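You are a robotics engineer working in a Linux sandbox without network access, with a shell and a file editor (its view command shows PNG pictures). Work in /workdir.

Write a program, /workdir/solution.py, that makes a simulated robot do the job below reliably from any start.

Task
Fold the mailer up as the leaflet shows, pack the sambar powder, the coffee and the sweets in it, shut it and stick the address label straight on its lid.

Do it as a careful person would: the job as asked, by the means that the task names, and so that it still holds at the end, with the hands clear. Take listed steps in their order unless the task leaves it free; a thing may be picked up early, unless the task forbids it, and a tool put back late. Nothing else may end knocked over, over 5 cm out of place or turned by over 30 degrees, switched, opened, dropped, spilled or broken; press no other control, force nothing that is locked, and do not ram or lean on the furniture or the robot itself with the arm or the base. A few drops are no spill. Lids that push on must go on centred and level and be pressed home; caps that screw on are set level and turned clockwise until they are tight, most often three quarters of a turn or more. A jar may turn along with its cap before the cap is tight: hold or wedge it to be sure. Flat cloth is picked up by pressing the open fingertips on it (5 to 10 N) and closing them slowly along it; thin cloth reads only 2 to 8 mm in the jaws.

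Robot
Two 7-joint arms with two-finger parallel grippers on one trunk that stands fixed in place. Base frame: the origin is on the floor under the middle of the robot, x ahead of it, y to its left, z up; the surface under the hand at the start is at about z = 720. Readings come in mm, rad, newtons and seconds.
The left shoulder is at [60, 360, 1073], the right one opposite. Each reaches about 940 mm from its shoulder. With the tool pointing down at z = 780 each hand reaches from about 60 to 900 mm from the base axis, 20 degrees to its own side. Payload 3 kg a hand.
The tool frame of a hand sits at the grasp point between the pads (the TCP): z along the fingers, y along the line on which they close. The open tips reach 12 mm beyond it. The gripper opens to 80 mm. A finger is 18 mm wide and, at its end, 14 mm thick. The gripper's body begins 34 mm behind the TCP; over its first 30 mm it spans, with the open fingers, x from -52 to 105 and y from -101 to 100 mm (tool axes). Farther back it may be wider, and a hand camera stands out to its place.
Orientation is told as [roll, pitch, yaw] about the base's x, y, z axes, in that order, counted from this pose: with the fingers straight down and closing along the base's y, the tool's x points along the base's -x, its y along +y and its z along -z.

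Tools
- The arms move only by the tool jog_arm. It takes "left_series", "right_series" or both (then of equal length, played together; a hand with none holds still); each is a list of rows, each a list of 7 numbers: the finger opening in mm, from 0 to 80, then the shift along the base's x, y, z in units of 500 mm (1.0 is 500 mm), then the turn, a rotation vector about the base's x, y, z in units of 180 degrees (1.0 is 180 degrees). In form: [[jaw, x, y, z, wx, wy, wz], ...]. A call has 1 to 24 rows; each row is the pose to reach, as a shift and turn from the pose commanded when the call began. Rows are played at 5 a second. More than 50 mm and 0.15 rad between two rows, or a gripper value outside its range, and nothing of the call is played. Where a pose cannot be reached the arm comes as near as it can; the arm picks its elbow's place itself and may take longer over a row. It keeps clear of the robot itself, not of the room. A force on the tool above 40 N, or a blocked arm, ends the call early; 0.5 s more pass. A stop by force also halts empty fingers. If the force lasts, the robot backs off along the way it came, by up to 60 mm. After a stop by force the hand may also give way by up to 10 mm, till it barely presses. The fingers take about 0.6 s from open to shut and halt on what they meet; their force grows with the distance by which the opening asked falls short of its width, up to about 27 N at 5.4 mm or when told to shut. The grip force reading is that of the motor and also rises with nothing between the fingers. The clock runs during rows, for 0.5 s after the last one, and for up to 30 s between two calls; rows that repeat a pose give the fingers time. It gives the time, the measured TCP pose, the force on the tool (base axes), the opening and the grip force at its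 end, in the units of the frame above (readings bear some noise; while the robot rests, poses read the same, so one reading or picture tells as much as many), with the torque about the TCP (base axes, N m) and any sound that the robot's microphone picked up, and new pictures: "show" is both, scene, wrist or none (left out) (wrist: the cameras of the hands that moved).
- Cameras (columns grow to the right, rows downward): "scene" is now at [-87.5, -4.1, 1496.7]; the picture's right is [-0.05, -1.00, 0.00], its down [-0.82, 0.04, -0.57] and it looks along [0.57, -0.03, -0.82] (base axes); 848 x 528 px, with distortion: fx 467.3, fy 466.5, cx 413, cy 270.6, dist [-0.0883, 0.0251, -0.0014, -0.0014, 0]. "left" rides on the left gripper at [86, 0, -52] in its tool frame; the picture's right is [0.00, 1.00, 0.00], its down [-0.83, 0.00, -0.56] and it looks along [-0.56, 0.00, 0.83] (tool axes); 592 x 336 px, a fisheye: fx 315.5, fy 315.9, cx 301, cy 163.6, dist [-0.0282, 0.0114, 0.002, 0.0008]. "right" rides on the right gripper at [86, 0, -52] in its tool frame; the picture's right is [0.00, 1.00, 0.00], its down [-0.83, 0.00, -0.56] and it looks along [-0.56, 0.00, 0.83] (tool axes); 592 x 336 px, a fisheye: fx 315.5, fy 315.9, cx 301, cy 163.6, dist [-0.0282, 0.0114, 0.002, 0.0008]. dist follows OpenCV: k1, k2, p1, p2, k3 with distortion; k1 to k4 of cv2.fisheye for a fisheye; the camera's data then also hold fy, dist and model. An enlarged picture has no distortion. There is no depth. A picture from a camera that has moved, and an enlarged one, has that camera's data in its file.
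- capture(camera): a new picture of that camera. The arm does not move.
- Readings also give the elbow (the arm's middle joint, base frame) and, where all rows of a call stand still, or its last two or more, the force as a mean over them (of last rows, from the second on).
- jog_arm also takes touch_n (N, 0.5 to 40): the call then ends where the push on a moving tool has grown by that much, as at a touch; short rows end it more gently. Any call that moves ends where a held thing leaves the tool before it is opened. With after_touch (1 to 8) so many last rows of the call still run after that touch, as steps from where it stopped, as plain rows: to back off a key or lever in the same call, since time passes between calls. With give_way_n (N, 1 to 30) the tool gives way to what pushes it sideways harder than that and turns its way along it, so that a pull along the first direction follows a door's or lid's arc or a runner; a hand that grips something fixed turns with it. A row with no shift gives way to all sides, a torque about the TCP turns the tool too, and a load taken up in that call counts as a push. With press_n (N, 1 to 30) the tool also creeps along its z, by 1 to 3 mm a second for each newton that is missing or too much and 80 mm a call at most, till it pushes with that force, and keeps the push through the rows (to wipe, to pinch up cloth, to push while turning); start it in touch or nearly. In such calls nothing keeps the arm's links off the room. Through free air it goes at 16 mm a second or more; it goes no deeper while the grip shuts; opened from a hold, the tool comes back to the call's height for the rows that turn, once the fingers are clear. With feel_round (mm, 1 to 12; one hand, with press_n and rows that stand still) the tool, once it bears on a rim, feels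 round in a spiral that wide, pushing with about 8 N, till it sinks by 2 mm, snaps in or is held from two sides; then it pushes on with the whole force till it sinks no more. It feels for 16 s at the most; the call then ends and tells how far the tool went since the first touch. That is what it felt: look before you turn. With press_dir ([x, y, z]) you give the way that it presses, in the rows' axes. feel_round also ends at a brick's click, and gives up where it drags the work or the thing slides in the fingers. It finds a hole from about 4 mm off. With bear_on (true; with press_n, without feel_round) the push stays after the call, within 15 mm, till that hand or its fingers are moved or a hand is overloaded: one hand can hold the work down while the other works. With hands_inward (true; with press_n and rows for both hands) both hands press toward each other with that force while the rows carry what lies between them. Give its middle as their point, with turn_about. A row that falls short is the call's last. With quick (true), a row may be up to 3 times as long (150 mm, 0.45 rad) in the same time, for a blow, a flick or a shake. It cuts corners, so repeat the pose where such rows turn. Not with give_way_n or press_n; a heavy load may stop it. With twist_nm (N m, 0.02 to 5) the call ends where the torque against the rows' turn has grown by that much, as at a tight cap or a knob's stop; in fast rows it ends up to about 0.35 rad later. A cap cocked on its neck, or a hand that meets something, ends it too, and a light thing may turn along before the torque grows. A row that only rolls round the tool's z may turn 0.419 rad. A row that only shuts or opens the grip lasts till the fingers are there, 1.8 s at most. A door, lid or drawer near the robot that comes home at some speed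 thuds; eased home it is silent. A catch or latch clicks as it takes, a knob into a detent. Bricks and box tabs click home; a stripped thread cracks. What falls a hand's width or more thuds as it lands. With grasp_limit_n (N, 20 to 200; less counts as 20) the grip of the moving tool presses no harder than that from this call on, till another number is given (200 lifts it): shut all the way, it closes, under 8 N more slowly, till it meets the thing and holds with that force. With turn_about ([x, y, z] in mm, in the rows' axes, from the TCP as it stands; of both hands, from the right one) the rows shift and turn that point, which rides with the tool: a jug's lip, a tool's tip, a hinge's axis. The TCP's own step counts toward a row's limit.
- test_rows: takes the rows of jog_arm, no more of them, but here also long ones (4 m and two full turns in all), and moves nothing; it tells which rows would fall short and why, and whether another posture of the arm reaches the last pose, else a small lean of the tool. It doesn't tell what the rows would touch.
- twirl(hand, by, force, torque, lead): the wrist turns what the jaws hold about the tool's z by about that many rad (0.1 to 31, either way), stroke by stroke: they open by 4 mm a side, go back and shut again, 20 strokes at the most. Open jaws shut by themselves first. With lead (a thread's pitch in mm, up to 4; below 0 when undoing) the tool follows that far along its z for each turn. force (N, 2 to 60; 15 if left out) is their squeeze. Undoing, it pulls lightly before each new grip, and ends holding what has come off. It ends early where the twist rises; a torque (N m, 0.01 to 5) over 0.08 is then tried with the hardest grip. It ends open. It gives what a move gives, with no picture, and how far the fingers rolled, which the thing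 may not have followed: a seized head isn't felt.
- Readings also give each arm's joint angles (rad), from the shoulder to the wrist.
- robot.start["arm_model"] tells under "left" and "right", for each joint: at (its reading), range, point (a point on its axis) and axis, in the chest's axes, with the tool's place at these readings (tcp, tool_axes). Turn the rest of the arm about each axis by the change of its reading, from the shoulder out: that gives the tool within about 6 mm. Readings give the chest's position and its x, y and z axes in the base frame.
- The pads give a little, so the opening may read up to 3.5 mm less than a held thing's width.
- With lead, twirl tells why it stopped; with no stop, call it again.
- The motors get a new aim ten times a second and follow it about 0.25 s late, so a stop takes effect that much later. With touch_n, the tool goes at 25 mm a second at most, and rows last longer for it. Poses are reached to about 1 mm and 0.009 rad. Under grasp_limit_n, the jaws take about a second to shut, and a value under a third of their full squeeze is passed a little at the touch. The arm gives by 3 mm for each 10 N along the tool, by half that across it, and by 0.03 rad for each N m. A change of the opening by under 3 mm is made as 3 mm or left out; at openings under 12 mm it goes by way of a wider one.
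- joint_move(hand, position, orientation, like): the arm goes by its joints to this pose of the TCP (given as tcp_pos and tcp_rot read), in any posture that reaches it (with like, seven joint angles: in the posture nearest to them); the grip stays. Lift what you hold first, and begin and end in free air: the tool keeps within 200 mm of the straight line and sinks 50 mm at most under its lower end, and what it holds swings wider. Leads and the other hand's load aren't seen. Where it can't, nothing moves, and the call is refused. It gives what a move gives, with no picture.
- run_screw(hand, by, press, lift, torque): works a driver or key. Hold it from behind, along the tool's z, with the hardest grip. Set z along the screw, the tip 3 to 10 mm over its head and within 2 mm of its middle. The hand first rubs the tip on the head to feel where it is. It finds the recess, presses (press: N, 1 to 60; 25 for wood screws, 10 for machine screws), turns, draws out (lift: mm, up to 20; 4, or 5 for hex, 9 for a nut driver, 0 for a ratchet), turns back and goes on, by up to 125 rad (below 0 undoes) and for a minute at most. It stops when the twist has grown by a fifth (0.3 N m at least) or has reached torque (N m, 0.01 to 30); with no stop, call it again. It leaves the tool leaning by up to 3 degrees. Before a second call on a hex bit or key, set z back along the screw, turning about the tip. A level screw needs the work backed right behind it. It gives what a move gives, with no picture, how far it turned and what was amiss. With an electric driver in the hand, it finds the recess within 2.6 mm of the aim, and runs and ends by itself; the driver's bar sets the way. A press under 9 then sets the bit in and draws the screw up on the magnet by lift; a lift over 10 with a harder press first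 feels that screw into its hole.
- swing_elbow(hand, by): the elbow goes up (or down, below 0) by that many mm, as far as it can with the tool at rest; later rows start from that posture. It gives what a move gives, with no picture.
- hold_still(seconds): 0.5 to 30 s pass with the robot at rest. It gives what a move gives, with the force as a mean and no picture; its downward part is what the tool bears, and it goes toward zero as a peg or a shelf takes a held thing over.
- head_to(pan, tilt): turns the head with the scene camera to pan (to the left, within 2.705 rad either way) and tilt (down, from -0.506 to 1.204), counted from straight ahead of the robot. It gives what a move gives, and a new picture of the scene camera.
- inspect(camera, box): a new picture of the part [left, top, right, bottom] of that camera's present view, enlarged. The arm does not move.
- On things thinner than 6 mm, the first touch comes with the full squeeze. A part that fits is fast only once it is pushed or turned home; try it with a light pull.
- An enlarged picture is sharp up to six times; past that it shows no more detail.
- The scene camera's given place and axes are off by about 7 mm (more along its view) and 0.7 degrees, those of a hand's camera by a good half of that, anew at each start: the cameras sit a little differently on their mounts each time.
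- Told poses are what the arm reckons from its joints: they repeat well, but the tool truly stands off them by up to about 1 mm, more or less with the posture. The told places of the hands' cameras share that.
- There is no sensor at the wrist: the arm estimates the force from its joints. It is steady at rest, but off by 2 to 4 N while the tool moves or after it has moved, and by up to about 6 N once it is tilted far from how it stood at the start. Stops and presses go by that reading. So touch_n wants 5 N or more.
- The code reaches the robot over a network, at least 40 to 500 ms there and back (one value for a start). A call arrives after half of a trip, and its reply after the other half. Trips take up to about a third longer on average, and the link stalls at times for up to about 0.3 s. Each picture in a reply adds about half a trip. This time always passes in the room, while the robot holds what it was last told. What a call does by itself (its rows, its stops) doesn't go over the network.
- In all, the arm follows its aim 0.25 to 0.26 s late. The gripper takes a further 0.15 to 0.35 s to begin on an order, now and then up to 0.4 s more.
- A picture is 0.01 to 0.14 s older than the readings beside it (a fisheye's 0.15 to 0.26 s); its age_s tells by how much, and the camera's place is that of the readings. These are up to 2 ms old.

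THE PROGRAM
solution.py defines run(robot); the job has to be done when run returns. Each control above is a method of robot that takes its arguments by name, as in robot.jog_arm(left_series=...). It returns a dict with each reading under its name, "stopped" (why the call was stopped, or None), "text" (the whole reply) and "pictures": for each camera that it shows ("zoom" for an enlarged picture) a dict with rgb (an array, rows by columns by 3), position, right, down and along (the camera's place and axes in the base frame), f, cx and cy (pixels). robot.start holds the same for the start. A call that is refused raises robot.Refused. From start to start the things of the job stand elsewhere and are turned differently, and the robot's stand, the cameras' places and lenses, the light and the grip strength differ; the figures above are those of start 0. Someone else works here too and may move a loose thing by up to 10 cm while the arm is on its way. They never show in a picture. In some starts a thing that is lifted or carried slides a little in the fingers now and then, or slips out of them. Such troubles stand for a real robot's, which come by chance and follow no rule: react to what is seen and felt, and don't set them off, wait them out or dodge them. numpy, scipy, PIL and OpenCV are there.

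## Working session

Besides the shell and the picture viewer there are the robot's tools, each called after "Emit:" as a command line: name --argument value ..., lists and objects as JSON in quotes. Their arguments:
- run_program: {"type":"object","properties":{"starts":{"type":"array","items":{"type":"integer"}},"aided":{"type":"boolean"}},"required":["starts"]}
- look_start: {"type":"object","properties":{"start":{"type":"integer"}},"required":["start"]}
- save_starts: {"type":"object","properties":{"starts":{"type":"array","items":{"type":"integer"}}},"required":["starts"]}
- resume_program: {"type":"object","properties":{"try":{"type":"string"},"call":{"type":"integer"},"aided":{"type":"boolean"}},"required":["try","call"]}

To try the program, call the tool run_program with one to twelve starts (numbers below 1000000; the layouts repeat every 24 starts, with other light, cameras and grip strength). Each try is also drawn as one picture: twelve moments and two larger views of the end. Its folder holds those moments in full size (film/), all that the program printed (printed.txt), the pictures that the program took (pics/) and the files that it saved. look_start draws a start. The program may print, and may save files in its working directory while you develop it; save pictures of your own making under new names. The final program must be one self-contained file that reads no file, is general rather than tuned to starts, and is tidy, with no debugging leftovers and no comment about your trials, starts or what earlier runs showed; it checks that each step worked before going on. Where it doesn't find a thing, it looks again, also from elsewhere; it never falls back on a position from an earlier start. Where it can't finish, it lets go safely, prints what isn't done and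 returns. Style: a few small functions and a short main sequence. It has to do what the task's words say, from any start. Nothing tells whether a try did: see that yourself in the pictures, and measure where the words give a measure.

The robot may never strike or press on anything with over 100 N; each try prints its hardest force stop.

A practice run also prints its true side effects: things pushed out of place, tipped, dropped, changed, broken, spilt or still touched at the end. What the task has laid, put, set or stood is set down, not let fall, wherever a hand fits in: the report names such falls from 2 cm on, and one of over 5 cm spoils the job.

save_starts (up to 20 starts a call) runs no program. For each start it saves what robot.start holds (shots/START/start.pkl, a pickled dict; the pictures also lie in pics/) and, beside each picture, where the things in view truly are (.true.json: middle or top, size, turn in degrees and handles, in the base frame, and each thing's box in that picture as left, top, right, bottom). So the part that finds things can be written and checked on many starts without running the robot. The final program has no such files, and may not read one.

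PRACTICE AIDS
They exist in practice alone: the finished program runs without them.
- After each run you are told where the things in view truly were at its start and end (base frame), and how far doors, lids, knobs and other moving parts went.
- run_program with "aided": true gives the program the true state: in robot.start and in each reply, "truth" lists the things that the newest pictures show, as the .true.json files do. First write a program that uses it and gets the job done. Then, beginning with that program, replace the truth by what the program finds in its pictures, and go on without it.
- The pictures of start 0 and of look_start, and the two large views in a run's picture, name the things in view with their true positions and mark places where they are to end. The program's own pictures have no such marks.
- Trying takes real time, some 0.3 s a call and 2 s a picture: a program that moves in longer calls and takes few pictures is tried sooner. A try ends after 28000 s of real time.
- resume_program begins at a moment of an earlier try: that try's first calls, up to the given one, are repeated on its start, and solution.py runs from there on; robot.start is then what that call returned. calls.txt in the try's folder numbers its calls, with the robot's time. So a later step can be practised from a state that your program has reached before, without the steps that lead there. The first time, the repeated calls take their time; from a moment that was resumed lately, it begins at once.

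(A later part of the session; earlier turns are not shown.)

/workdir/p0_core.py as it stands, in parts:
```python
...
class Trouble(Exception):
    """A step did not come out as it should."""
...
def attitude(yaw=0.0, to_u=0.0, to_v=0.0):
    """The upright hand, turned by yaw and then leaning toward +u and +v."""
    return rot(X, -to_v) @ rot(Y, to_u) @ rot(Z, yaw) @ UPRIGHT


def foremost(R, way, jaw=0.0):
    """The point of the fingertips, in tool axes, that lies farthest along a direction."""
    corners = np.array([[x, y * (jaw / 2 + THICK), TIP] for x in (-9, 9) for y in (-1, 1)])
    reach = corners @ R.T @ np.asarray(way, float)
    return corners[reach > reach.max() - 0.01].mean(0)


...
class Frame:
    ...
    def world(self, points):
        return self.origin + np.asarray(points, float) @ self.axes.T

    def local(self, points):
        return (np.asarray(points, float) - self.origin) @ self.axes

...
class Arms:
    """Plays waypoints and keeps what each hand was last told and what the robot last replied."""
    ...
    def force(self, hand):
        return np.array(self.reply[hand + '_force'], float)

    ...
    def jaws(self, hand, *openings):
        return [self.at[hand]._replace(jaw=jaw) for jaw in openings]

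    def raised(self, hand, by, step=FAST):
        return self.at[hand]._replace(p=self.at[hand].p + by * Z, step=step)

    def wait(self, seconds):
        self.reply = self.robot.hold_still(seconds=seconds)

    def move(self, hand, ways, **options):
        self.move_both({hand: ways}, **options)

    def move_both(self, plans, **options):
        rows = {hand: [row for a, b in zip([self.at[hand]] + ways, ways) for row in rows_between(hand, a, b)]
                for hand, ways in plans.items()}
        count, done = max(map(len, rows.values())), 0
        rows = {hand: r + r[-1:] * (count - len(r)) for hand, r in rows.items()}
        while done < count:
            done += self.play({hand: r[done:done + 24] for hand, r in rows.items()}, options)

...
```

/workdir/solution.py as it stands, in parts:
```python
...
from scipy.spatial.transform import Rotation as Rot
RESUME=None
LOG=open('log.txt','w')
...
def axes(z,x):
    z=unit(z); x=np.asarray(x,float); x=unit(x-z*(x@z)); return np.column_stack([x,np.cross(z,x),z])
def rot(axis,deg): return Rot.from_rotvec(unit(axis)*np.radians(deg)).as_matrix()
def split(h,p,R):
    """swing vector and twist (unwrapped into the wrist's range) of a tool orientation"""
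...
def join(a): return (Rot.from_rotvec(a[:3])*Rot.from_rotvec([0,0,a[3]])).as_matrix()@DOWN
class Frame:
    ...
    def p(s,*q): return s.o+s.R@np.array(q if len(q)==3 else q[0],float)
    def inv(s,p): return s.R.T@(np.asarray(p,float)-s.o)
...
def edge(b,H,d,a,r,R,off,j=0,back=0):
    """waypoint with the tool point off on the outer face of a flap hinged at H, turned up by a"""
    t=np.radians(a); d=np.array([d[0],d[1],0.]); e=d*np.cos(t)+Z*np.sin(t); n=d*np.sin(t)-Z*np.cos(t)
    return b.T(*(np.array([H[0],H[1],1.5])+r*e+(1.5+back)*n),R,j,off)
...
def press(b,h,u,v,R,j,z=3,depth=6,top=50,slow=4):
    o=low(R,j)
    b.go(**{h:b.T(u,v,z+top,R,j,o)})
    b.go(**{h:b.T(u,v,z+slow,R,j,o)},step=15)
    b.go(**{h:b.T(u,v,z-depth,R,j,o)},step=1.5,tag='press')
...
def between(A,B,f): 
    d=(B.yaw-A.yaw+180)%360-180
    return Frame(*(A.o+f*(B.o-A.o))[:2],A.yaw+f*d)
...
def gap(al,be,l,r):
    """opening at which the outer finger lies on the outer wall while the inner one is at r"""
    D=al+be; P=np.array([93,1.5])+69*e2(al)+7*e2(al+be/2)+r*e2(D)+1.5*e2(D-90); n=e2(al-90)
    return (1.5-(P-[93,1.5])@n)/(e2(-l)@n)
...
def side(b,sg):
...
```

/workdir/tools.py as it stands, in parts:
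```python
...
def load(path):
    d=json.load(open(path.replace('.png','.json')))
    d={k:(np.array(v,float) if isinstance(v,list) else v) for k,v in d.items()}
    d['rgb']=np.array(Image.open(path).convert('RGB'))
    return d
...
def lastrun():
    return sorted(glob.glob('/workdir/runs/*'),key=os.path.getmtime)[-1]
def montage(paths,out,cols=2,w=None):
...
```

```bash
cd /workdir; cat > p3_steps.py <<'E'


# ---------------------------------------------------------------- holding and moving the mailer

def hover(F, u=230, v=-30, z=170):
    return F.way((u, v, z), UPRIGHT)


def pressing(F, u, v, R, jaw, depth):
    """Waypoints that set the fingertips down on the flat card and press."""
    tool = foremost(R, -Z, jaw)
    return [F.way((u, v, z), R, jaw, step, tool) for z, step in ((130, FAST), (30, 25), (7, 8), (3 - depth, CREEP))]


def lift_off(arms, hand, by=110):
    return [arms.raised(hand, 12, 4), arms.raised(hand, by)]


def carried(way, start, goal):
    """Waypoints that take a hand along while the mailer's frame goes from start to goal."""
    point, R = start.local(way.p), start.axes.T @ way.R
    scale = np.array([1, 1, 4])
    return [Frame(*pose / scale).way(point, R, way.jaw, tool=(0, 0, 0))
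            for pose in between([start.pose * scale, goal.pose * scale], 12)]


def drag(arms, M, goal):
    """Slides the flat blank under the fingertips of both hands."""
    arms.move_both({hand: pressing(M.of(hand), 125, 0, attitude(25 * SIDE[hand]), 0, 4) for hand in SIDE})
    arms.move_both({hand: carried(arms.at[hand], M, goal) for hand in SIDE})
    arms.move_both({hand: lift_off(arms, hand) + [hover(goal.of(hand))] for hand in SIDE})


def hold_front(arms, M, hand, u=55):
    """Pinches the front wall upright and bears on it a little."""
    F, R = M.of(hand), attitude(90, 15)
    arms.move(hand, [F.way((u + 90, -75, 130), R, 50), F.way((u + 15, -60, 100), R, 50), F.way((u, -57, 39), R, 50, BRISK)]
              + [F.way((u, -54.5, 39), R, jaw) for jaw in (30, 15, 0, 0)] + [F.way((u, -54.5, 36), R, 0, CREEP)])
    if not 1.5 < arms.gap(hand) < 5:
        raise Trouble('the front wall is not in the jaws')


def let_go(arms, M, hand):
    F = M.of(hand)
    arms.move(hand, arms.jaws(hand, 45, 45))
    arms.move(hand, [arms.raised(hand, 70, 25), F.way((190, -70, 150), attitude(60, 10)), hover(F)])


def tipping(F, way, angles):
    """Waypoints that tip the held mailer about the crease on the holder's side."""
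    pivot = F.world((93, 0, 0))
    turns = [rot(F.axes[:, 1], F.side * angle) for angle in angles]
    return [Way(pivot + R @ (way.p - pivot) + min(angle, 4) * Z, R @ way.R, 0, FAST) for R, angle in zip(turns, angles)]


# ---------------------------------------------------------------- folding

def pry_front(arms, M):
    """Lifts the front wall by the friction of a fingertip's corner on its edge."""
    F, R = M.of('right'), attitude(-25, 0, 2)
    tool = foremost(R, Y)

    def at(angle, reach, z, step):
        c, s = arc(angle)
        return F.way((40, -54 + min(3, angle / 10) - reach * c - 1.8 * s, 1.5 + z + reach * s - 1.8 * c), R, 0, step, tool)

    arms.move('right', [at(0, 76, 90, FAST), at(0, 76, 25, 25), at(0, 76, 6, 8), at(0, 74, 1.5, CREEP), at(0, 62.5, 1.5, CREEP),
                        at(0, 62.5, -1.2, CREEP), at(0, 62.5, -1.2, CREEP)])
    arms.move('right', [at(a, np.interp(a, [20, 50], [62.5, 64]), 0, SLOW) for a in [1, 2, *range(4, 68, 3)]])
    arms.move('right', [at(67, 76, 0, 4), at(67, 95, 0, BRISK), at(15, 100, 0, FAST)])


def crease_front(arms, M):
    F = M.of('right')

    def at(angle, reach, step=BRISK):
        c, s = arc(angle)
        R = attitude(0, 0, -np.interp(angle, [90, 135], [20, 28]))
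        return F.way((50, -54 - reach * c - 1.5 * s, 1.5 + reach * s - 1.5 * c), R, 0, step, (-9, 0, TIP))

    arms.move('right', [at(10, 92), at(10, 72)] + [at(*key) for key in between([(10, 72), (40, 50), (60, 50)], 5)]
              + [at(a, 50) for a in (70, 80, 90, 100, 110, 120, 128, 133, 135)])
    arms.wait(5)
    arms.move('right', [at(a, 50) for a in range(123, 50, -12)] + [at(55, 120, FAST), hover(F)])


def fold_front(arms, eyes, M):
    R = attitude(-26.5) 
    R = rot(Z, -26.5) @ attitude(0, 0, 35)
    arms.move('left', pressing(M.of('left'), -15, 30, R, 60, 7))
    pry_front(arms, M)
    M = eyes.mailer(M, 'pried')
    crease_front(arms, M)
    arms.move('left', lift_off(arms, 'left') + [hover(M.of('left'))])


def behind_back(F, angle, reach, u, yaw, to_u, to_v, jaw, step=FAST):
    """The outer fingertip on the outside of the back wall or of the lid in line with it."""
    c, s = arc(angle)
    return F.way((u, 54 + reach * c + 1.5 * s, 1.5 + reach * s - 1.5 * c), attitude(yaw, to_u, to_v), jaw, step, (9, -jaw / 2, TIP))


def fold_back(arms, eyes, M):
    L, F = M.of('left'), M.of('right')
    hold_front(arms, M, 'left', 30)
    grip = arms.at['left']
    arms.move_both({'left': tipping(L, grip, range(2, 17, 2)), 'right': [behind_back(F, 40, 230, 170, 0, 20, 0, 80)]})
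    eyes.peek(M, 'tipped', v=100)
    arms.move('right', [behind_back(F, 25, 212, 125, 0, 35, 0, 80), behind_back(F, 5.5, 192, 105, 0, 35, 0, 80, 20),
                        behind_back(F, 5.5, 192, 58, 0, 35, 0, 80, 10), behind_back(F, 10, 192, 56, 0, 35, 0, 80, 10)])
    eyes.peek(M, 'hooked', v=100)
    arms.move('left', tipping(L, grip, range(12, -1, -4)))
    arms.move('left', arms.jaws('left', 45, 45))
    arms.move('left', [arms.raised('left', 70, 25)] + pressing(L, 196, 0, attitude(90, 15), 70, 9))
    M = eyes.mailer(M, 'handed over')
    F = M.of('right')
    rise = [(10, 192, 56, 0, 35, 0, 80), (30, 195, 53, -10, 35, 0, 80), (60, 203, 50, -15, 35, 10, 80),
            (90, 207, 40, -15, 20, 25, 60), (110, 207, 15, -10, 0, 30, 0), (127, 205, -10, 0, 0, 30, 0)]
    over = [(127, 205, -10, 0, 0, 30, 0), (131, 85, -10, 0, 0, 28, 0), (135, 64, -10, 0, 0, 25, 0)]
    arms.move('right', [behind_back(F, *key) for key in between(rise[:3], 7)])
    eyes.peek(M, '60', v=100)
    arms.move('right', [behind_back(F, *key) for key in between(rise[2:], 9)])
    eyes.peek(M, '127')
    arms.move('right', [behind_back(F, *key, 20) for key in over] + [behind_back(F, 148, 64, -10, 0, 0, 22, 0, 2.5)])
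    eyes.peek(M, 'over')
    arms.wait(10)
    arms.move('right', [behind_back(F, *key, 20) for key in over[::-1]]
              + [behind_back(F, a, 207, -10, 0, 0, 30, 0) for a in range(120, 70, -9)]
              + [behind_back(F, 76, 270, 20, 0, 0, 25, 0), F.way((230, 60, 290), UPRIGHT), hover(F, 280, -30, 250)])


def fold_ears(arms, eyes, M, hand, front):
    F = M.of(hand)

    def back(angle, reach, z, turn, out, behind, jaw, step=BRISK):
        c, s = arc(angle)
        return F.way((90 + reach * c + 1.5 * s, 57 - reach * s + 1.5 * c, z), rot(Z, -turn) @ attitude(90, out, behind),
                     jaw, step, (-9, -jaw / 2, TIP))

    def fore(angle, reach, z=38, step=BRISK):
        c, s = arc(angle)
        return F.way((90 + reach * c + 1.5 * s, -54 - 36 * arc(front)[0] + reach * s - 1.5 * c, z), attitude(0, 12), 0, step,
                     (np.interp(angle, [80, 100], [-9, 9]), THICK, TIP))

    keys = [(-20, 38, 35, -12, 36, -3, 80), (0, 36, 35, -8, 37, 0, 78), (25, 36, 38, 25, 37, 7, 60), (50, 37, 40, 43, 34, 15, 58),
            (90, 39, 41, 78, 24, 15, 50), (140, 41, 42, 88, 22, 12, 44)]
    arms.move(hand, [back(-10, 120, 130, -12, 30, -3, 80, FAST), back(-16, 62, 58, -12, 36, -3, 80, 25)]
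              + [back(*key) for key in between(keys, 10)])
    eyes.peek(M, 'back ear', u=60 * F.side, half=70)
    arms.wait(4)
    arms.move(hand, [back(a, 41, 42, 88, 20, 12, 44) for a in (125, 110, 95, 80, 70)] + [back(70, 55, 100, 90, 10, 12, 44, 25)]
              + [fore(-32, 42, 100, FAST), fore(-32, 41)] + [fore(*key) for key in between([(-32, 41), (0, 34), (80, 40), (100, 34), (143, 40)], 14)])
    eyes.peek(M, 'front ear', u=60 * F.side, half=70)
    arms.wait(4)
    arms.move(hand, [fore(a, 40) for a in (125, 105, 85, 65)] + [fore(60, 45, 110, 25), hover(F)])


def raise_side(arms, eyes, M, hand):
    F, holder = M.of(hand), OTHER[hand]

    def under(angle, reach, lean, jaw, step=20):
        c, s = arc(angle)
        return F.way((93 + reach * c + 1.5 * s, -14, 1.5 + reach * s - 1.5 * c), attitude(0, lean), jaw, step, (0, -jaw / 2, TIP))

    grip = arms.at[holder]
    arms.move_both({holder: tipping(M.of(holder), grip, (2, 4, 6, 8)), hand: [under(35, 195, 20, 70, FAST)]})
    arms.move(hand, [under(8, 160, 28, 70), under(9.5, 135, 28, 70, 8), under(13, 133, 28, 70, 8)])
    eyes.peek(M, 'hooked', u=120 * F.side)
    arms.move_both({holder: tipping(M.of(holder), grip, (6, 4, 2, 1, 0)), hand: [under(20, 130, 25, 70, 4)]})
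    eyes.peek(M, 'lowered', u=120 * F.side)
    keys = [(20, 130, 25, 70), (50, 122, 15, 60), (75, 118, 8, 45), (94, 118, 0, 45)]
    arms.move(hand, [under(*key) for key in between(keys, 7)])
    eyes.peek(M, 'raised', u=60 * F.side)
    arms.wait(3)
    arms.move(hand, [under(a, 122, 8, 60) for a in range(85, 34, -10)] + [under(38, 175, 10, 60), F.way((215, -14, 150), attitude(0, 25))])
    eyes.peek(M, 'rest', u=60 * F.side)


def roll_side(arms, eyes, M, hand):
    F = M.of(hand)

    def at(u, z, lean, jaw, step=10):
        return F.way((u, -12, z), attitude(0, lean), jaw, step, (0, jaw / 2, TIP))

    arms.move(hand, [at(215, 92, 25, 0, 20), at(182, 92, 25, 0), at(145, 108, 18, 0), at(110, 112, 8, 20), at(86, 106, 0, 60), at(68, 90, 0, 70)])
    eyes.peek(M, 'over', u=60 * F.side, half=70)
    arms.move(hand, [at(62, 70, 0, 70, SLOW), at(62, 52, 0, 60, SLOW)]
              + [at(*key) for key in between([(62, 52, 0, 60), (62, 48, 0, 36), (70, 36, 0, 27), (80.5, 33, 0, 15)], 4)])
    eyes.peek(M, 'narrow', u=60 * F.side, half=70)
    arms.move(hand, [at(80.5, 22, 0, 15, CREEP)])
    eyes.peek(M, 'palm', u=60 * F.side, half=70, cams=[hand])
    arms.move(hand, [at(89.5, 22, 0, 0), at(89.5, 22, 0, 0), at(89.5, 22, 0, 0), at(89.5, 22, 0, 0)])
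    eyes.peek(M, 'shut', u=60 * F.side, half=70, cams=[hand])
    arms.move(hand, arms.jaws(hand, 40, 40) + [at(69.5, 34, 0, 40, 4), at(69.5, 110, 0, 40, 25), hover(F)])
E
cat > dev.py <<'E'


# ================================================================ development harness
import json, time
RESUME=None
LOG=open('log.txt','w')
def log(*a): print(*a,file=LOG,flush=True)
class Spy:
    def __init__(s,robot):
        s._r=robot; s.start=robot.start; s.Refused=robot.Refused; s.n=RESUME['n'] if RESUME else 0; s.truth={}; s.arms=None; s.fresh=[]
        s.note(robot.start)
    def note(s,r):
        s.fresh=r.get('truth') or []
        for t in s.fresh: s.truth[t['name']]=t
    def save(s):
        if s.arms:
            st={h:[w.p.tolist(),w.R.tolist(),float(w.jaw)] for h,w in s.arms.at.items()}; st['n']=s.n
            st['q']={h:list(s.arms.reply[h+'_joint angles']) for h in SIDE}; st['elbow']={h:list(s.arms.reply[h+'_elbow']) for h in SIDE}
            st['extra']=getattr(s,'extra',lambda:None)()
            with open('states.txt','a') as f: print(json.dumps(st),file=f)
    def __getattr__(s,name):
        def call(**kw):
            s.save(); r=getattr(s._r,name)(**kw); s.n+=1; s.note(r)
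            std=('stopped in','stops so far','t:','left_','right_','left joints','right joints','chest','head')
            extra=[l for l in r['text'].split('\n') if l.strip() and not l.startswith(std)]
            if r.get('stopped'): log(f'  [{s.n}] STOP',str(r['stopped'])[:110])
            if extra and name not in('capture','inspect','head_to'): log(f'  [{s.n}] ||',' / '.join(extra).replace('hand out of reach, approached as far as the arm can','SHORT')[:220])
            if s.fresh and r.get('pictures'):
                with open('truth.txt','a') as f: print(json.dumps({'n':s.n,'truth':s.fresh}),file=f)
            return r
        return call
def short(n): return ''.join(w[0] for w in n.split()[1:]).upper() if len(n.split())>2 and 'tuck' not in n else n.split()[1]
def report(arms,M,tag,things):
    o=f"[{arms.robot.n}] {tag} t={arms.reply['t']:.0f}"; fm=lambda a,n=0:' '.join(f'{x:.{n}f}' for x in a)
    for h in('left','right'):
        q=arms.reply[h+'_joint angles']
        o+=f" |{h[0]} F({fm(M.axes.T@arms.force(h))}) g{arms.gap(h):.1f}"+(f" q5={q[4]:.1f} q6={q[5]:.1f}" if abs(q[4])>1.6 or q[5]<0.1 else '')
    o+=' | '+' '.join(sorted(f"{short(t['name'])}={t['now']:.0f}" for t in things.values() if 'now' in t and abs(t['now'])>1.6))
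    t=things.get('mailer')
    if t: o+=f" M({fm(t['centre'])} {t['yaw']:.0f}"+(f" tilt {t['tilt']})" if t['tilt'] else ')')
    log(o)
class TrueEyes:
    def __init__(s,arms):
        s.arms=arms; s.r=arms.robot; s.cam=s.r.start['pictures'].get('scene') or s.r.capture(camera='scene')['pictures']['scene']
    def peek(s,M,tag,u=0,v=0,half=100,cams=()):
        pic=s.cam; d=M.world((u,v,40))-pic['position']; z=d@pic['along']
        c=np.array([pic['f']*(d@pic['right'])/z+pic['cx'],pic['f']*(d@pic['down'])/z+pic['cy']])
        s.r.inspect(camera='scene',box=[int(b) for b in(max(0,c[0]-half*1.6),max(0,c[1]-half),min(848,c[0]+half*1.6),min(528,c[1]+half))])
        T={t['name']:t for t in s.r.fresh}
        for c in cams:
            s.r.capture(camera=c); T.update({t['name']:t for t in s.r.fresh})
        report(s.arms,M,tag,T); return T
    def mailer(s,M,tag=''):
        t=s.peek(M,tag,v=30,half=110,cams=('left','right'))['mailer']
        return Frame(*t['centre'][:2],t['yaw'])
def run(robot):
    spy=Spy(robot); arms=spy.arms=Arms(spy)
    if RESUME:
        for h in SIDE: arms.at[h]=Way(np.array(RESUME[h][0]),np.array(RESUME[h][1]),RESUME[h][2],FAST)
    eyes=TrueEyes(arms)
    if 'mailer' not in spy.truth: eyes.mailer(Frame(480,0,-90))
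    t=spy.truth['mailer']; M=Frame(*t['centre'][:2],t['yaw'])
    try: main(arms,eyes,M)
    except Trouble as e:
        log('TROUBLE',str(e)[:100]); eyes.mailer(M,'end')
E
cat > mk.py <<'E'
import sys,glob,json
src=''.join(open(f).read() for f in sorted(glob.glob('/workdir/p[0-8]_*.py')))+open('/workdir/dev.py').read()+open(sys.argv[1]).read()
if len(sys.argv)>2:
    d=glob.glob('/workdir/runs/'+sys.argv[2]+'*')[0]; n=int(sys.argv[3])
    S=[json.loads(l) for l in open(d+'/states.txt')]
    st=[s for s in S if s['n']<=n][-1]; st['n']=n
    src=src.replace('RESUME=None','RESUME='+repr(st))
open('/workdir/solution.py','w').write(src)
E
cat > lg <<'E'
#!/bin/bash
n=${1:-$(ls /workdir/runs | tail -1 | cut -c1-3)}
for d in /workdir/runs/$n*; do echo "== $(basename $d)"; cat $d/log.txt; grep -A8 Traceback $d/printed.txt; done
E
cat > m1.py <<'E'
def main(arms,eyes,M):
    home=Frame(450,0,-90)
    arms.move_both({h:[hover(home.of(h),330,0,260)] for h in SIDE})
    M=eyes.mailer(M,'start')
    goal=Frame(470,M.pose[1],-100)
    drag(arms,M,goal); M=eyes.mailer(goal,'dragged')
    fold_front(arms,eyes,M); M=eyes.mailer(M,'FRONT')
    fold_back(arms,eyes,M); M=eyes.mailer(M,'BACK')
E
cat > fake.py <<'E'
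"""dry run of solution.py: checks row limits, sums time"""
import pickle,json,sys,os,numpy as np
os.makedirs('/tmp/fake',exist_ok=True); os.chdir('/tmp/fake')
G={}; exec(open('/workdir/solution.py').read(),G)
from scipy.spatial.transform import Rotation
class R:
    class Refused(Exception): pass
    def __init__(s):
        s.start=pickle.load(open('/workdir/shots/5/start.pkl','rb')); s.start['truth']=json.load(open('/workdir/shots/5/pics/000_scene.true.json'))['things']; s.r=dict(s.start); s.r['text']='a click'[:0]; s.t=0
    def out(s): s.r=dict(s.r); s.r['t']=s.t; return s.r
    def jog_arm(s,**kw):
        n=0
        for h in('left','right'):
            if h+'_series' in kw:
                A=np.array([[0]*7]+kw[h+'_series']); n=len(A)-1; assert n<=24
                assert np.linalg.norm(np.diff(A[:,1:4],axis=0),axis=1).max()*500<=50
                Q=Rotation.from_rotvec(A[:,4:]*np.pi); assert (Q[1:]*Q[:-1].inv()).magnitude().max()<=0.15
                s.r[h+'_finger_gap']=max(2.7,A[-1,0])
        s.t+=n*0.2+0.7; return s.out()
    def hold_still(s,seconds): s.t+=seconds; return s.out()
    def capture(s,**kw): s.t+=0.2; return s.out()
    inspect=capture
r=R(); G['run'](r); print('time',round(r.t)); print(open('log.txt').read()[-200:])
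E
python3 mk.py m1.py && python3 fake.py
```

```text
Traceback (most recent call last):
  File "/workdir/fake.py", line 23, in <module>
    r=R(); G['run'](r); print('time',round(r.t)); print(open('log.txt').read()[-200:])
           ~~~~~~~~^^^
  File "<string>", line 460, in run
  File "<string>", line 465, in main
  File "<string>", line 145, in move_both
  File "<string>", line 153, in play
  File "<string>", line 420, in call
  File "<string>", line 416, in save
  File "<string>", line 420, in call
  File "<string>", line 416, in save
  File "<string>", line 420, in call
  File "<string>", line 416, in save
  File "<string>", line 420, in call
  File "<string>", line 416, in save
  File "<string>", line 420, in call
  File "<string>", line 416, in save
  File "<string>", line 420, in call
  File "<string>", line 416, in save
  File "<string>", line 420, in call
  File "<string>", line 416, in save
  File "<string>", line 420, in call
  File "<string>", line 416, in save
  File "<string>", line 420, in call
  File "<string>", line 416, in save
  File "<string>", line 420, in call
  File "<string>", line 416, in save
  File "<string>", line 420, in call
  File "<string>", line 416, in save
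  File "<string>", line 420, in call
  File "<string>", line 416, in save
  File "<string>", line 420, in call
  File "<string>", line 416, in save
  File "<string>", line 420, in call
  File "<string>", line 416, in save
  File "<string>", line 420, in call
  File "<string>", line 416, in save
  File "<string>", line 420, in call
  File "<string>", line 416, in save
  File "<string>", line 420, in call
  File "<string>", line 416, in save
  File "<string>", line 420, in call
  File "<string>", line 416, in save
  File "<string>", line 420, in call
  File "<string>", line 416, in save
  File "<string>", line 420, in call
  File "<string>", line 416, in save
  File "<string>", line 420, in call
  File "<string>", line 416, in save
  File "<string>", line 420, in call
  File "<string>", line 416, in save
  File "<string>", line 420, in call
  File "<string>", line 416, in save
  File "<string>", line 420, in call
  File "<string>", line 416, in save
  File "<string>", line 420, in call
  File "<string>", line 416, in save
  File "<string>", line 420, in call
  File "<string>", line 416, in save
  File "<string>", line 420, in call
  File "<string>", line 416, in save
  File "<string>", line 420, in call
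  File "<string>", line 416, in save
  File "<string>", line 420, in call
  File "<string>", line 416, in save
  File "<string>", line 420, in call
  File "<string>", line 416, in save
  File "<string>", line 420, in call
  File "<string>", line 416, in save
  File "<string>", line 420, in call
  File "<string>", line 416, in save
  File "<string>", line 420, in call
  File "<string>", line 416, in save
  File "<string>", line 420, in call
  File "<string>", line 416, in save
  File "<string>", line 420, in call
  File "<string>", line 416, in save
  File "<string>", line 420, in call
  File "<string>", line 416, in save
  File "<string>", line 420, in call
  File "<string>", line 416, in save
  File "<string>", line 420, in call
  File "<string>", line 416, in save
  File "<string>", line 420, in call
  File "<string>", line 416, in save
  File "<string>", line 420, in call
  File "<string>", line 416, in save
  File "<string>", line 420, in call
  File "<string>", line 416, in save
  File "<string>", line 420, in call
  File "<string>", line 416, in save
  File "<string>", line 420, in call
  File "<string>", line 416, in save
  File "<string>", line 420, in call
  File "<string>", line 416, in save
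  File "<string>", line 420, in call
  File "<string>", line 416, in save
  File "<string>", line 420, in call
  File "<string>", line 416, in save
  File "<string>", line 420, in call
  File "<string>", line 416, in save
  File "<string>", line 420, in call
  File "<string>", line 416, in save
  File "<string>", line 420, in call
  File "<string>", line 416, in save
  File "<string>", line 420, in call
  File "<string>", line 416, in save
  File "<string>", line 420, in call
  File "<string>", line 416, in save
  File "<string>", line 420, in call
  File "<string>", line 416, in save
  File "<string>", line 420, in call
  File "<string>", line 416, in save
  File "<string>", line 420, in call
  File "<string>", line 416, in save
  File "<string>", line 420, in call
  File "<string>", line 416, in save
  File "<string>", line 420, in call
  File "<string>", line 416, in save
  File "<string>", line 420, in call
  File "<string>", line 416, in save
  File "<string>", line 420, in call
  File "<string>", line 416, in save
  File "<string>", line 420, in call
  File "<string>", line 416, in save
  File "<string>", line 420, in call
  File "<string>", line 416, in save
  File "<string>", line 420, in call
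  File "<string>", line 416, in save
  File "<string>", line 420, in call
  File "<string>", line 416, in save
  File "<string>", line 420, in call
  File "<string>", line 416, in save
  File "<string>", line 420, in call
  File "<string>", line 416, in save
  File "<string>", line 420, in call
  File "<string>", line 416, in save
  File "<string>", line 420, in call
  File "<string>", line 416, in save
  File "<string>", line 420, in call
  File "<string>", line 416, in save
  File "<string>", line 420, in call
  File "<string>", line 416, in save
  File "<string>", line 420, in call
  File "<string>", line 416, in save
  File "<string>", line 420, in call
  File "<string>", line 416, in save
  File "<string>", line 420, in call
  File "<string>", line 416, in save
  File "<string>", line 420, in call
  File "<string>", line 416, in save
  File "<string>", line 420, in call
  File "<string>", line 416, in save
  File "<string>", line 420, in call
  File "<string>", line 416, in save
  File "<string>", line 420, in call
  File "<string>", line 416, in save
  File "<string>", line 420, in call
  File "<string>", line 416, in save
  File "<string>", line 420, in call
  File "<string>", line 416, in save
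  File "<string>", line 420, in call
  File "<string>", line 416, in save
  File "<string>", line 420, in call
  File "<string>", line 416, in save
  File "<string>", line 420, in call
  File "<string>", line 416, in save
  File "<string>", line 420, in call
  File "<string>", line 416, in save
  File "<string>", line 420, in call
  File "<string>", line 416, in save
  File "<string>", line 420, in call
  File "<string>", line 416, in save
  File "<string>", line 420, in call
  File "<string>", line 416, in save
  File "<string>", line 420, in call
  File "<string>", line 416, in save
  File "<string>", line 420, in call
  File "<string>", line 416, in save
  File "<string>", line 420, in call
  File "<string>", line 416, in save
  File "<string>", line 420, in call
  File "<string>", line 416, in save
  File "<string>", line 420, in call
  File "<string>", line 416, in save
  File "<string>", line 420, in call
  File "<string>", line 416, in save
  File "<string>", line 420, in call
  File "<string>", line 416, in save
  File "<string>", line 420, in call
  File "<string>", line 416, in save
  File "<string>", line 420, in call
  File "<string>", line 416, in save
  File "<string>", line 420, in call
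  File "<string>", line 416, in save
  File "<string>", line 420, in call
  File "<string>", line 416, in save
  File "<string>", line 420, in call
  File "<string>", line 416, in save
  File "<string>", line 420, in call
  File "<string>", line 416, in save
  File "<string>", line 420, in call
  File "<string>", line 416, in save
  File "<string>", line 420, in call
  File "<string>", line 416, in save
  File "<string>", line 420, in call
  File "<string>", line 416, in save
  File "<string>", line 420, in call
  File "<string>", line 416, in save
  File "<string>", line 420, in call
  File "<string>", line 416, in save
  File "<string>", line 420, in call
  File "<string>", line 416, in save
  File "<string>", line 420, in call
  File "<string>", line 416, in save
  File "<string>", line 420, in call
  File "<string>", line 416, in save
  File "<string>", line 420, in call
  File "<string>", line 416, in save
  File "<string>", line 420, in call
  File "<string>", line 416, in save
  File "<string>", line 420, in call
  File "<string>", line 416, in save
  File "<string>", line 420, in call
  File "<string>", line 416, in save
  File "<string>", line 420, in call
  File "<string>", line 416, in save
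  File "<string>", line 420, in call
  File "<string>", line 416, in save
  File "<string>", line 420, in call
  File "<string>", line 416, in save
  File "<string>", line 420, in call
  File "<string>", line 416, in save
  File "<string>", line 420, in call
  File "<string>", line 416, in save
  File "<string>", line 420, in call
  File "<string>", line 416, in save
  File "<string>", line 420, in call
  File "<string>", line 416, in save
  File "<string>", line 420, in call
  File "<string>", line 416, in save
  File "<string>", line 420, in call
  File "<string>", line 416, in save
  File "<string>", line 420, in call
  File "<string>", line 416, in save
  File "<string>", line 420, in call
  File "<string>", line 416, in save
  File "<string>", line 420, in call
  File "<string>", line 416, in save
  File "<string>", line 420, in call
  File "<string>", line 416, in save
  File "<string>", line 420, in call
  File "<string>", line 416, in save
  File "<string>", line 420, in call
  File "<string>", line 416, in save
  File "<string>", line 420, in call
  File "<string>", line 416, in save
  File "<string>", line 420, in call
  File "<string>", line 416, in save
  File "<string>", line 420, in call
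  File "<string>", line 416, in save
  File "<string>", line 420, in call
  File "<string>", line 416, in save
  File "<string>", line 420, in call
  File "<string>", line 416, in save
  File "<string>", line 420, in call
  File "<string>", line 416, in save
  File "<string>", line 420, in call
  File "<string>", line 416, in save
  File "<string>", line 420, in call
  File "<string>", line 416, in save
  File "<string>", line 420, in call
  File "<string>", line 416, in save
  File "<string>", line 420, in call
  File "<string>", line 416, in save
  File "<string>", line 420, in call
  File "<string>", line 416, in save
  File "<string>", line 420, in call
  File "<string>", line 416, in save
  File "<string>", line 420, in call
  File "<string>", line 416, in save
  File "<string>", line 420, in call
  File "<string>", line 416, in save
  File "<string>", line 420, in call
  File "<string>", line 416, in save
  File "<string>", line 420, in call
  File "<string>", line 416, in save
  File "<string>", line 420, in call
  File "<string>", line 416, in save
  File "<string>", line 420, in call
  File "<string>", line 416, in save
  File "<string>", line 420, in call
  File "<string>", line 416, in save
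  File "<string>", line 420, in call
  File "<string>", line 416, in save
  File "<string>", line 420, in call
  File "<string>", line 416, in save
  File "<string>", line 420, in call
  File "<string>", line 416, in save
  File "<string>", line 420, in call
  File "<string>", line 416, in save
  File "<string>", line 420, in call
  File "<string>", line 416, in save
  File "<string>", line 420, in call
  File "<string>", line 416, in save
  File "<string>", line 420, in call
  File "<string>", line 416, in save
  File "<string>", line 420, in call
  File "<string>", line 416, in save
  File "<string>", line 420, in call
  File "<string>", line 416, in save
  File "<string>", line 420, in call
  File "<string>", line 416, in save
  File "<string>", line 420, in call
  File "<string>", line 416, in save
  File "<string>", line 420, in call
  File "<string>", line 416, in save
  File "<string>", line 420, in call
  File "<string>", line 416, in save
  File "<string>", line 420, in call
  File "<string>", line 416, in save
  File "<string>", line 420, in call
  File "<string>", line 416, in save
  File "<string>", line 420, in call
  File "<string>", line 416, in save
  File "<string>", line 420, in call
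  File "<string>", line 416, in save
  File "<string>", line 420, in call
  File "<string>", line 416, in save
  File "<string>", line 420, in call
  File "<string>", line 416, in save
  File "<string>", line 420, in call
  File "<string>", line 416, in save
  File "<string>", line 420, in call
  File "<string>", line 416, in save
  File "<string>", line 420, in call
  File "<string>", line 416, in save
  File "<string>", line 420, in call
  File "<string>", line 416, in save
  File "<string>", line 420, in call
  File "<string>", line 416, in save
  File "<string>", line 420, in call
  File "<string>", line 416, in save
  File "<string>", line 420, in call
  File "<string>", line 416, in save
  File "<string>", line 420, in call
  File "<string>", line 416, in save
  File "<string>", line 420, in call
  File "<string>", line 416, in save
  File "<string>", line 420, in call
  File "<string>", line 416, in save
  File "<string>", line 420, in call
  File "<string>", line 416, in save
  File "<string>", line 420, in call
  File "<string>", line 416, in save
  File "<string>", line 420, in call
  File "<string>", line 416, in save
  File "<string>", line 420, in call
  File "<string>", line 416, in save
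  File "<string>", line 420, in call
  File "<string>", line 416, in save
  File "<string>", line 420, in call
  File "<string>", line 416, in save
  File "<string>", line 420, in call
  File "<string>", line 416, in save
  File "<string>", line 420, in call
  File "<string>", line 416, in save
  File "<string>", line 420, in call
  File "<string>", line 416, in save
  File "<string>", line 420, in call
  File "<string>", line 416, in save
  File "<string>", line 420, in call
  File "<string>", line 416, in save
  File "<string>", line 420, in call
  File "<string>", line 416, in save
  File "<string>", line 420, in call
  File "<string>", line 416, in save
  File "<string>", line 420, in call
  File "<string>", line 416, in save
  File "<string>", line 420, in call
  File "<string>", line 416, in save
  File "<string>", line 420, in call
  File "<string>", line 416, in save
  File "<string>", line 420, in call
  File "<string>", line 416, in save
  File "<string>", line 420, in call
  File "<string>", line 416, in save
  File "<string>", line 420, in call
  File "<string>", line 416, in save
  File "<string>", line 420, in call
  File "<string>", line 416, in save
  File "<string>", line 420, in call
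  File "<string>", line 416, in save
  File "<string>", line 420, in call
  File "<string>", line 416, in save
  File "<string>", line 420, in call
  File "<string>", line 416, in save
  File "<string>", line 420, in call
  File "<string>", line 416, in save
  File "<string>", line 420, in call
  File "<string>", line 416, in save
  File "<string>", line 420, in call
  File "<string>", line 416, in save
  File "<string>", line 420, in call
< truncated lines 406-600 >
... save
  File "<string>", line 420, in call
  File "<string>", line 416, in save
  File "<string>", line 420, in call
  File "<string>", line 416, in save
  File "<string>", line 420, in call
  File "<string>", line 416, in save
  File "<string>", line 420, in call
  File "<string>", line 416, in save
  File "<string>", line 420, in call
  File "<string>", line 416, in save
  File "<string>", line 420, in call
  File "<string>", line 416, in save
  File "<string>", line 420, in call
  File "<string>", line 416, in save
  File "<string>", line 420, in call
  File "<string>", line 416, in save
  File "<string>", line 420, in call
  File "<string>", line 416, in save
  File "<string>", line 420, in call
  File "<string>", line 416, in save
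  File "<string>", line 420, in call
  File "<string>", line 416, in save
  File "<string>", line 420, in call
  File "<string>", line 416, in save
  File "<string>", line 420, in call
  File "<string>", line 416, in save
  File "<string>", line 420, in call
  File "<string>", line 416, in save
  File "<string>", line 420, in call
  File "<string>", line 416, in save
  File "<string>", line 420, in call
  File "<string>", line 416, in save
  File "<string>", line 420, in call
  File "<string>", line 416, in save
  File "<string>", line 420, in call
  File "<string>", line 416, in save
  File "<string>", line 420, in call
  File "<string>", line 416, in save
  File "<string>", line 420, in call
  File "<string>", line 416, in save
  File "<string>", line 420, in call
  File "<string>", line 416, in save
  File "<string>", line 420, in call
  File "<string>", line 416, in save
  File "<string>", line 420, in call
  File "<string>", line 416, in save
  File "<string>", line 420, in call
  File "<string>", line 416, in save
  File "<string>", line 420, in call
  File "<string>", line 416, in save
  File "<string>", line 420, in call
  File "<string>", line 416, in save
  File "<string>", line 420, in call
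  File "<string>", line 416, in save
  File "<string>", line 420, in call
  File "<string>", line 416, in save
  File "<string>", line 420, in call
  File "<string>", line 416, in save
  File "<string>", line 420, in call
  File "<string>", line 416, in save
  File "<string>", line 420, in call
  File "<string>", line 416, in save
  File "<string>", line 420, in call
  File "<string>", line 416, in save
  File "<string>", line 420, in call
  File "<string>", line 416, in save
  File "<string>", line 420, in call
  File "<string>", line 416, in save
  File "<string>", line 420, in call
  File "<string>", line 416, in save
  File "<string>", line 420, in call
  File "<string>", line 416, in save
  File "<string>", line 420, in call
  File "<string>", line 416, in save
  File "<string>", line 420, in call
  File "<string>", line 416, in save
  File "<string>", line 420, in call
  File "<string>", line 416, in save
  File "<string>", line 420, in call
  File "<string>", line 416, in save
  File "<string>", line 420, in call
  File "<string>", line 416, in save
  File "<string>", line 420, in call
  File "<string>", line 416, in save
  File "<string>", line 420, in call
  File "<string>", line 416, in save
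  File "<string>", line 420, in call
  File "<string>", line 416, in save
  File "<string>", line 420, in call
  File "<string>", line 416, in save
  File "<string>", line 420, in call
  File "<string>", line 416, in save
  File "<string>", line 420, in call
  File "<string>", line 416, in save
  File "<string>", line 420, in call
  File "<string>", line 416, in save
  File "<string>", line 420, in call
  File "<string>", line 416, in save
  File "<string>", line 420, in call
  File "<string>", line 416, in save
  File "<string>", line 420, in call
  File "<string>", line 416, in save
  File "<string>", line 420, in call
  File "<string>", line 416, in save
  File "<string>", line 420, in call
  File "<string>", line 416, in save
  File "<string>", line 420, in call
  File "<string>", line 416, in save
  File "<string>", line 420, in call
  File "<string>", line 416, in save
  File "<string>", line 420, in call
  File "<string>", line 416, in save
  File "<string>", line 420, in call
  File "<string>", line 416, in save
  File "<string>", line 420, in call
  File "<string>", line 416, in save
  File "<string>", line 420, in call
  File "<string>", line 416, in save
  File "<string>", line 420, in call
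  File "<string>", line 416, in save
  File "<string>", line 420, in call
  File "<string>", line 416, in save
  File "<string>", line 420, in call
  File "<string>", line 416, in save
  File "<string>", line 420, in call
  File "<string>", line 416, in save
  File "<string>", line 420, in call
  File "<string>", line 416, in save
  File "<string>", line 420, in call
  File "<string>", line 416, in save
  File "<string>", line 420, in call
  File "<string>", line 416, in save
  File "<string>", line 420, in call
  File "<string>", line 416, in save
  File "<string>", line 420, in call
  File "<string>", line 416, in save
  File "<string>", line 420, in call
  File "<string>", line 416, in save
  File "<string>", line 420, in call
  File "<string>", line 416, in save
  File "<string>", line 420, in call
  File "<string>", line 416, in save
  File "<string>", line 420, in call
  File "<string>", line 416, in save
  File "<string>", line 420, in call
  File "<string>", line 416, in save
  File "<string>", line 420, in call
  File "<string>", line 416, in save
  File "<string>", line 420, in call
  File "<string>", line 416, in save
  File "<string>", line 420, in call
  File "<string>", line 416, in save
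  File "<string>", line 420, in call
  File "<string>", line 416, in save
  File "<string>", line 420, in call
  File "<string>", line 416, in save
  File "<string>", line 420, in call
  File "<string>", line 416, in save
  File "<string>", line 420, in call
  File "<string>", line 416, in save
  File "<string>", line 420, in call
  File "<string>", line 416, in save
  File "<string>", line 420, in call
  File "<string>", line 416, in save
  File "<string>", line 420, in call
  File "<string>", line 416, in save
  File "<string>", line 420, in call
  File "<string>", line 416, in save
  File "<string>", line 420, in call
  File "<string>", line 416, in save
  File "<string>", line 420, in call
  File "<string>", line 416, in save
  File "<string>", line 420, in call
  File "<string>", line 416, in save
  File "<string>", line 420, in call
  File "<string>", line 416, in save
  File "<string>", line 420, in call
  File "<string>", line 416, in save
  File "<string>", line 420, in call
  File "<string>", line 416, in save
  File "<string>", line 420, in call
  File "<string>", line 416, in save
  File "<string>", line 420, in call
  File "<string>", line 416, in save
  File "<string>", line 420, in call
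  File "<string>", line 416, in save
  File "<string>", line 420, in call
  File "<string>", line 416, in save
  File "<string>", line 420, in call
  File "<string>", line 416, in save
  File "<string>", line 420, in call
  File "<string>", line 416, in save
  File "<string>", line 420, in call
  File "<string>", line 416, in save
  File "<string>", line 420, in call
  File "<string>", line 416, in save
  File "<string>", line 420, in call
  File "<string>", line 416, in save
  File "<string>", line 420, in call
  File "<string>", line 416, in save
  File "<string>", line 420, in call
  File "<string>", line 416, in save
  File "<string>", line 420, in call
  File "<string>", line 416, in save
  File "<string>", line 420, in call
  File "<string>", line 416, in save
  File "<string>", line 420, in call
  File "<string>", line 416, in save
  File "<string>", line 420, in call
  File "<string>", line 416, in save
  File "<string>", line 420, in call
  File "<string>", line 416, in save
  File "<string>", line 420, in call
  File "<string>", line 416, in save
  File "<string>", line 420, in call
  File "<string>", line 416, in save
  File "<string>", line 420, in call
  File "<string>", line 416, in save
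  File "<string>", line 420, in call
  File "<string>", line 416, in save
  File "<string>", line 420, in call
  File "<string>", line 416, in save
  File "<string>", line 420, in call
  File "<string>", line 416, in save
  File "<string>", line 420, in call
  File "<string>", line 416, in save
  File "<string>", line 420, in call
  File "<string>", line 416, in save
  File "<string>", line 420, in call
  File "<string>", line 416, in save
  File "<string>", line 420, in call
  File "<string>", line 416, in save
  File "<string>", line 420, in call
  File "<string>", line 416, in save
  File "<string>", line 420, in call
  File "<string>", line 416, in save
  File "<string>", line 420, in call
  File "<string>", line 416, in save
  File "<string>", line 420, in call
  File "<string>", line 416, in save
  File "<string>", line 420, in call
  File "<string>", line 416, in save
  File "<string>", line 420, in call
  File "<string>", line 416, in save
  File "<string>", line 420, in call
  File "<string>", line 416, in save
  File "<string>", line 420, in call
  File "<string>", line 416, in save
  File "<string>", line 420, in call
  File "<string>", line 416, in save
  File "<string>", line 420, in call
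  File "<string>", line 416, in save
  File "<string>", line 420, in call
  File "<string>", line 416, in save
  File "<string>", line 420, in call
  File "<string>", line 416, in save
  File "<string>", line 420, in call
  File "<string>", line 416, in save
  File "<string>", line 420, in call
  File "<string>", line 416, in save
  File "<string>", line 420, in call
  File "<string>", line 416, in save
  File "<string>", line 420, in call
  File "<string>", line 416, in save
  File "<string>", line 420, in call
  File "<string>", line 416, in save
  File "<string>", line 420, in call
  File "<string>", line 416, in save
  File "<string>", line 420, in call
  File "<string>", line 416, in save
  File "<string>", line 420, in call
  File "<string>", line 416, in save
  File "<string>", line 420, in call
  File "<string>", line 416, in save
  File "<string>", line 420, in call
  File "<string>", line 416, in save
  File "<string>", line 420, in call
  File "<string>", line 416, in save
  File "<string>", line 420, in call
  File "<string>", line 416, in save
  File "<string>", line 420, in call
  File "<string>", line 416, in save
  File "<string>", line 420, in call
  File "<string>", line 416, in save
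  File "<string>", line 420, in call
  File "<string>", line 416, in save
  File "<string>", line 420, in call
  File "<string>", line 416, in save
  File "<string>", line 420, in call
  File "<string>", line 416, in save
  File "<string>", line 420, in call
  File "<string>", line 416, in save
  File "<string>", line 420, in call
  File "<string>", line 416, in save
  File "<string>", line 420, in call
  File "<string>", line 416, in save
  File "<string>", line 420, in call
  File "<string>", line 416, in save
  File "<string>", line 420, in call
  File "<string>", line 416, in save
  File "<string>", line 420, in call
  File "<string>", line 416, in save
  File "<string>", line 420, in call
  File "<string>", line 416, in save
  File "<string>", line 420, in call
  File "<string>", line 416, in save
  File "<string>", line 420, in call
  File "<string>", line 416, in save
  File "<string>", line 420, in call
  File "<string>", line 416, in save
  File "<string>", line 420, in call
  File "<string>", line 416, in save
  File "<string>", line 420, in call
  File "<string>", line 416, in save
  File "<string>", line 420, in call
  File "<string>", line 416, in save
  File "<string>", line 420, in call
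  File "<string>", line 416, in save
  File "<string>", line 420, in call
  File "<string>", line 416, in save
  File "<string>", line 420, in call
  File "<string>", line 416, in save
  File "<string>", line 420, in call
  File "<string>", line 416, in save
  File "<string>", line 420, in call
  File "<string>", line 416, in save
  File "<string>", line 420, in call
  File "<string>", line 416, in save
  File "<string>", line 420, in call
  File "<string>", line 416, in save
  File "<string>", line 420, in call
  File "<string>", line 416, in save
  File "<string>", line 420, in call
  File "<string>", line 416, in save
  File "<string>", line 420, in call
  File "<string>", line 416, in save
  File "<string>", line 420, in call
  File "<string>", line 416, in save
  File "<string>", line 420, in call
  File "<string>", line 416, in save
  File "<string>", line 420, in call
  File "<string>", line 416, in save
  File "<string>", line 420, in call
  File "<string>", line 416, in save
  File "<string>", line 420, in call
  File "<string>", line 416, in save
  File "<string>", line 420, in call
  File "<string>", line 416, in save
  File "<string>", line 420, in call
  File "<string>", line 416, in save
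  File "<string>", line 420, in call
  File "<string>", line 416, in save
  File "<string>", line 420, in call
  File "<string>", line 416, in save
  File "<string>", line 420, in call
  File "<string>", line 416, in save
  File "<string>", line 420, in call
  File "<string>", line 416, in save
  File "<string>", line 420, in call
  File "<string>", line 416, in save
  File "<string>", line 420, in call
  File "<string>", line 416, in save
  File "<string>", line 420, in call
  File "<string>", line 416, in save
  File "<string>", line 420, in call
  File "<string>", line 416, in save
  File "<string>", line 420, in call
  File "<string>", line 416, in save
  File "<string>", line 420, in call
  File "<string>", line 416, in save
  File "<string>", line 420, in call
  File "<string>", line 416, in save
  File "<string>", line 420, in call
  File "<string>", line 416, in save
  File "<string>", line 420, in call
  File "<string>", line 416, in save
  File "<string>", line 420, in call
  File "<string>", line 416, in save
  File "<string>", line 420, in call
  File "<string>", line 416, in save
  File "<string>", line 420, in call
  File "<string>", line 416, in save
  File "<string>", line 420, in call
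  File "<string>", line 416, in save
  File "<string>", line 420, in call
  File "<string>", line 416, in save
  File "<string>", line 420, in call
  File "<string>", line 416, in save
  File "<string>", line 420, in call
  File "<string>", line 416, in save
  File "<string>", line 420, in call
  File "<string>", line 416, in save
  File "<string>", line 420, in call
  File "<string>", line 416, in save
  File "<string>", line 420, in call
  File "<string>", line 416, in save
  File "<string>", line 420, in call
  File "<string>", line 416, in save
  File "<string>", line 420, in call
  File "<string>", line 416, in save
  File "<string>", line 420, in call
  File "<string>", line 416, in save
  File "<string>", line 420, in call
RecursionError: maximum recursion depth exceeded
```

```bash
cd /workdir; sed -i "s/s.arms=None; s.fresh=\[\]/s.arms=None; s.fresh=[]; s.extra=lambda:None/; s/getattr(s,'extra',lambda:None)()/s.extra()/" dev.py; sed -i '/^    R = attitude(-26.5) $/d' p3_steps.py; python3 mk.py m1.py && python3 fake.py 2>&1 | tail -8
```

```text
time 98
l F(0 0 0) g70.0 |r F(0 0 0) g2.7 |  M(489 -22 721 -83)
[43] over t=81 |l F(0 0 0) g70.0 |r F(0 0 0) g2.7 |  M(489 -22 721 -83)
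[49] BACK t=98 |l F(0 0 0) g70.0 |r F(0 0 0) g2.7 |  M(489 -22 721 -83)
```

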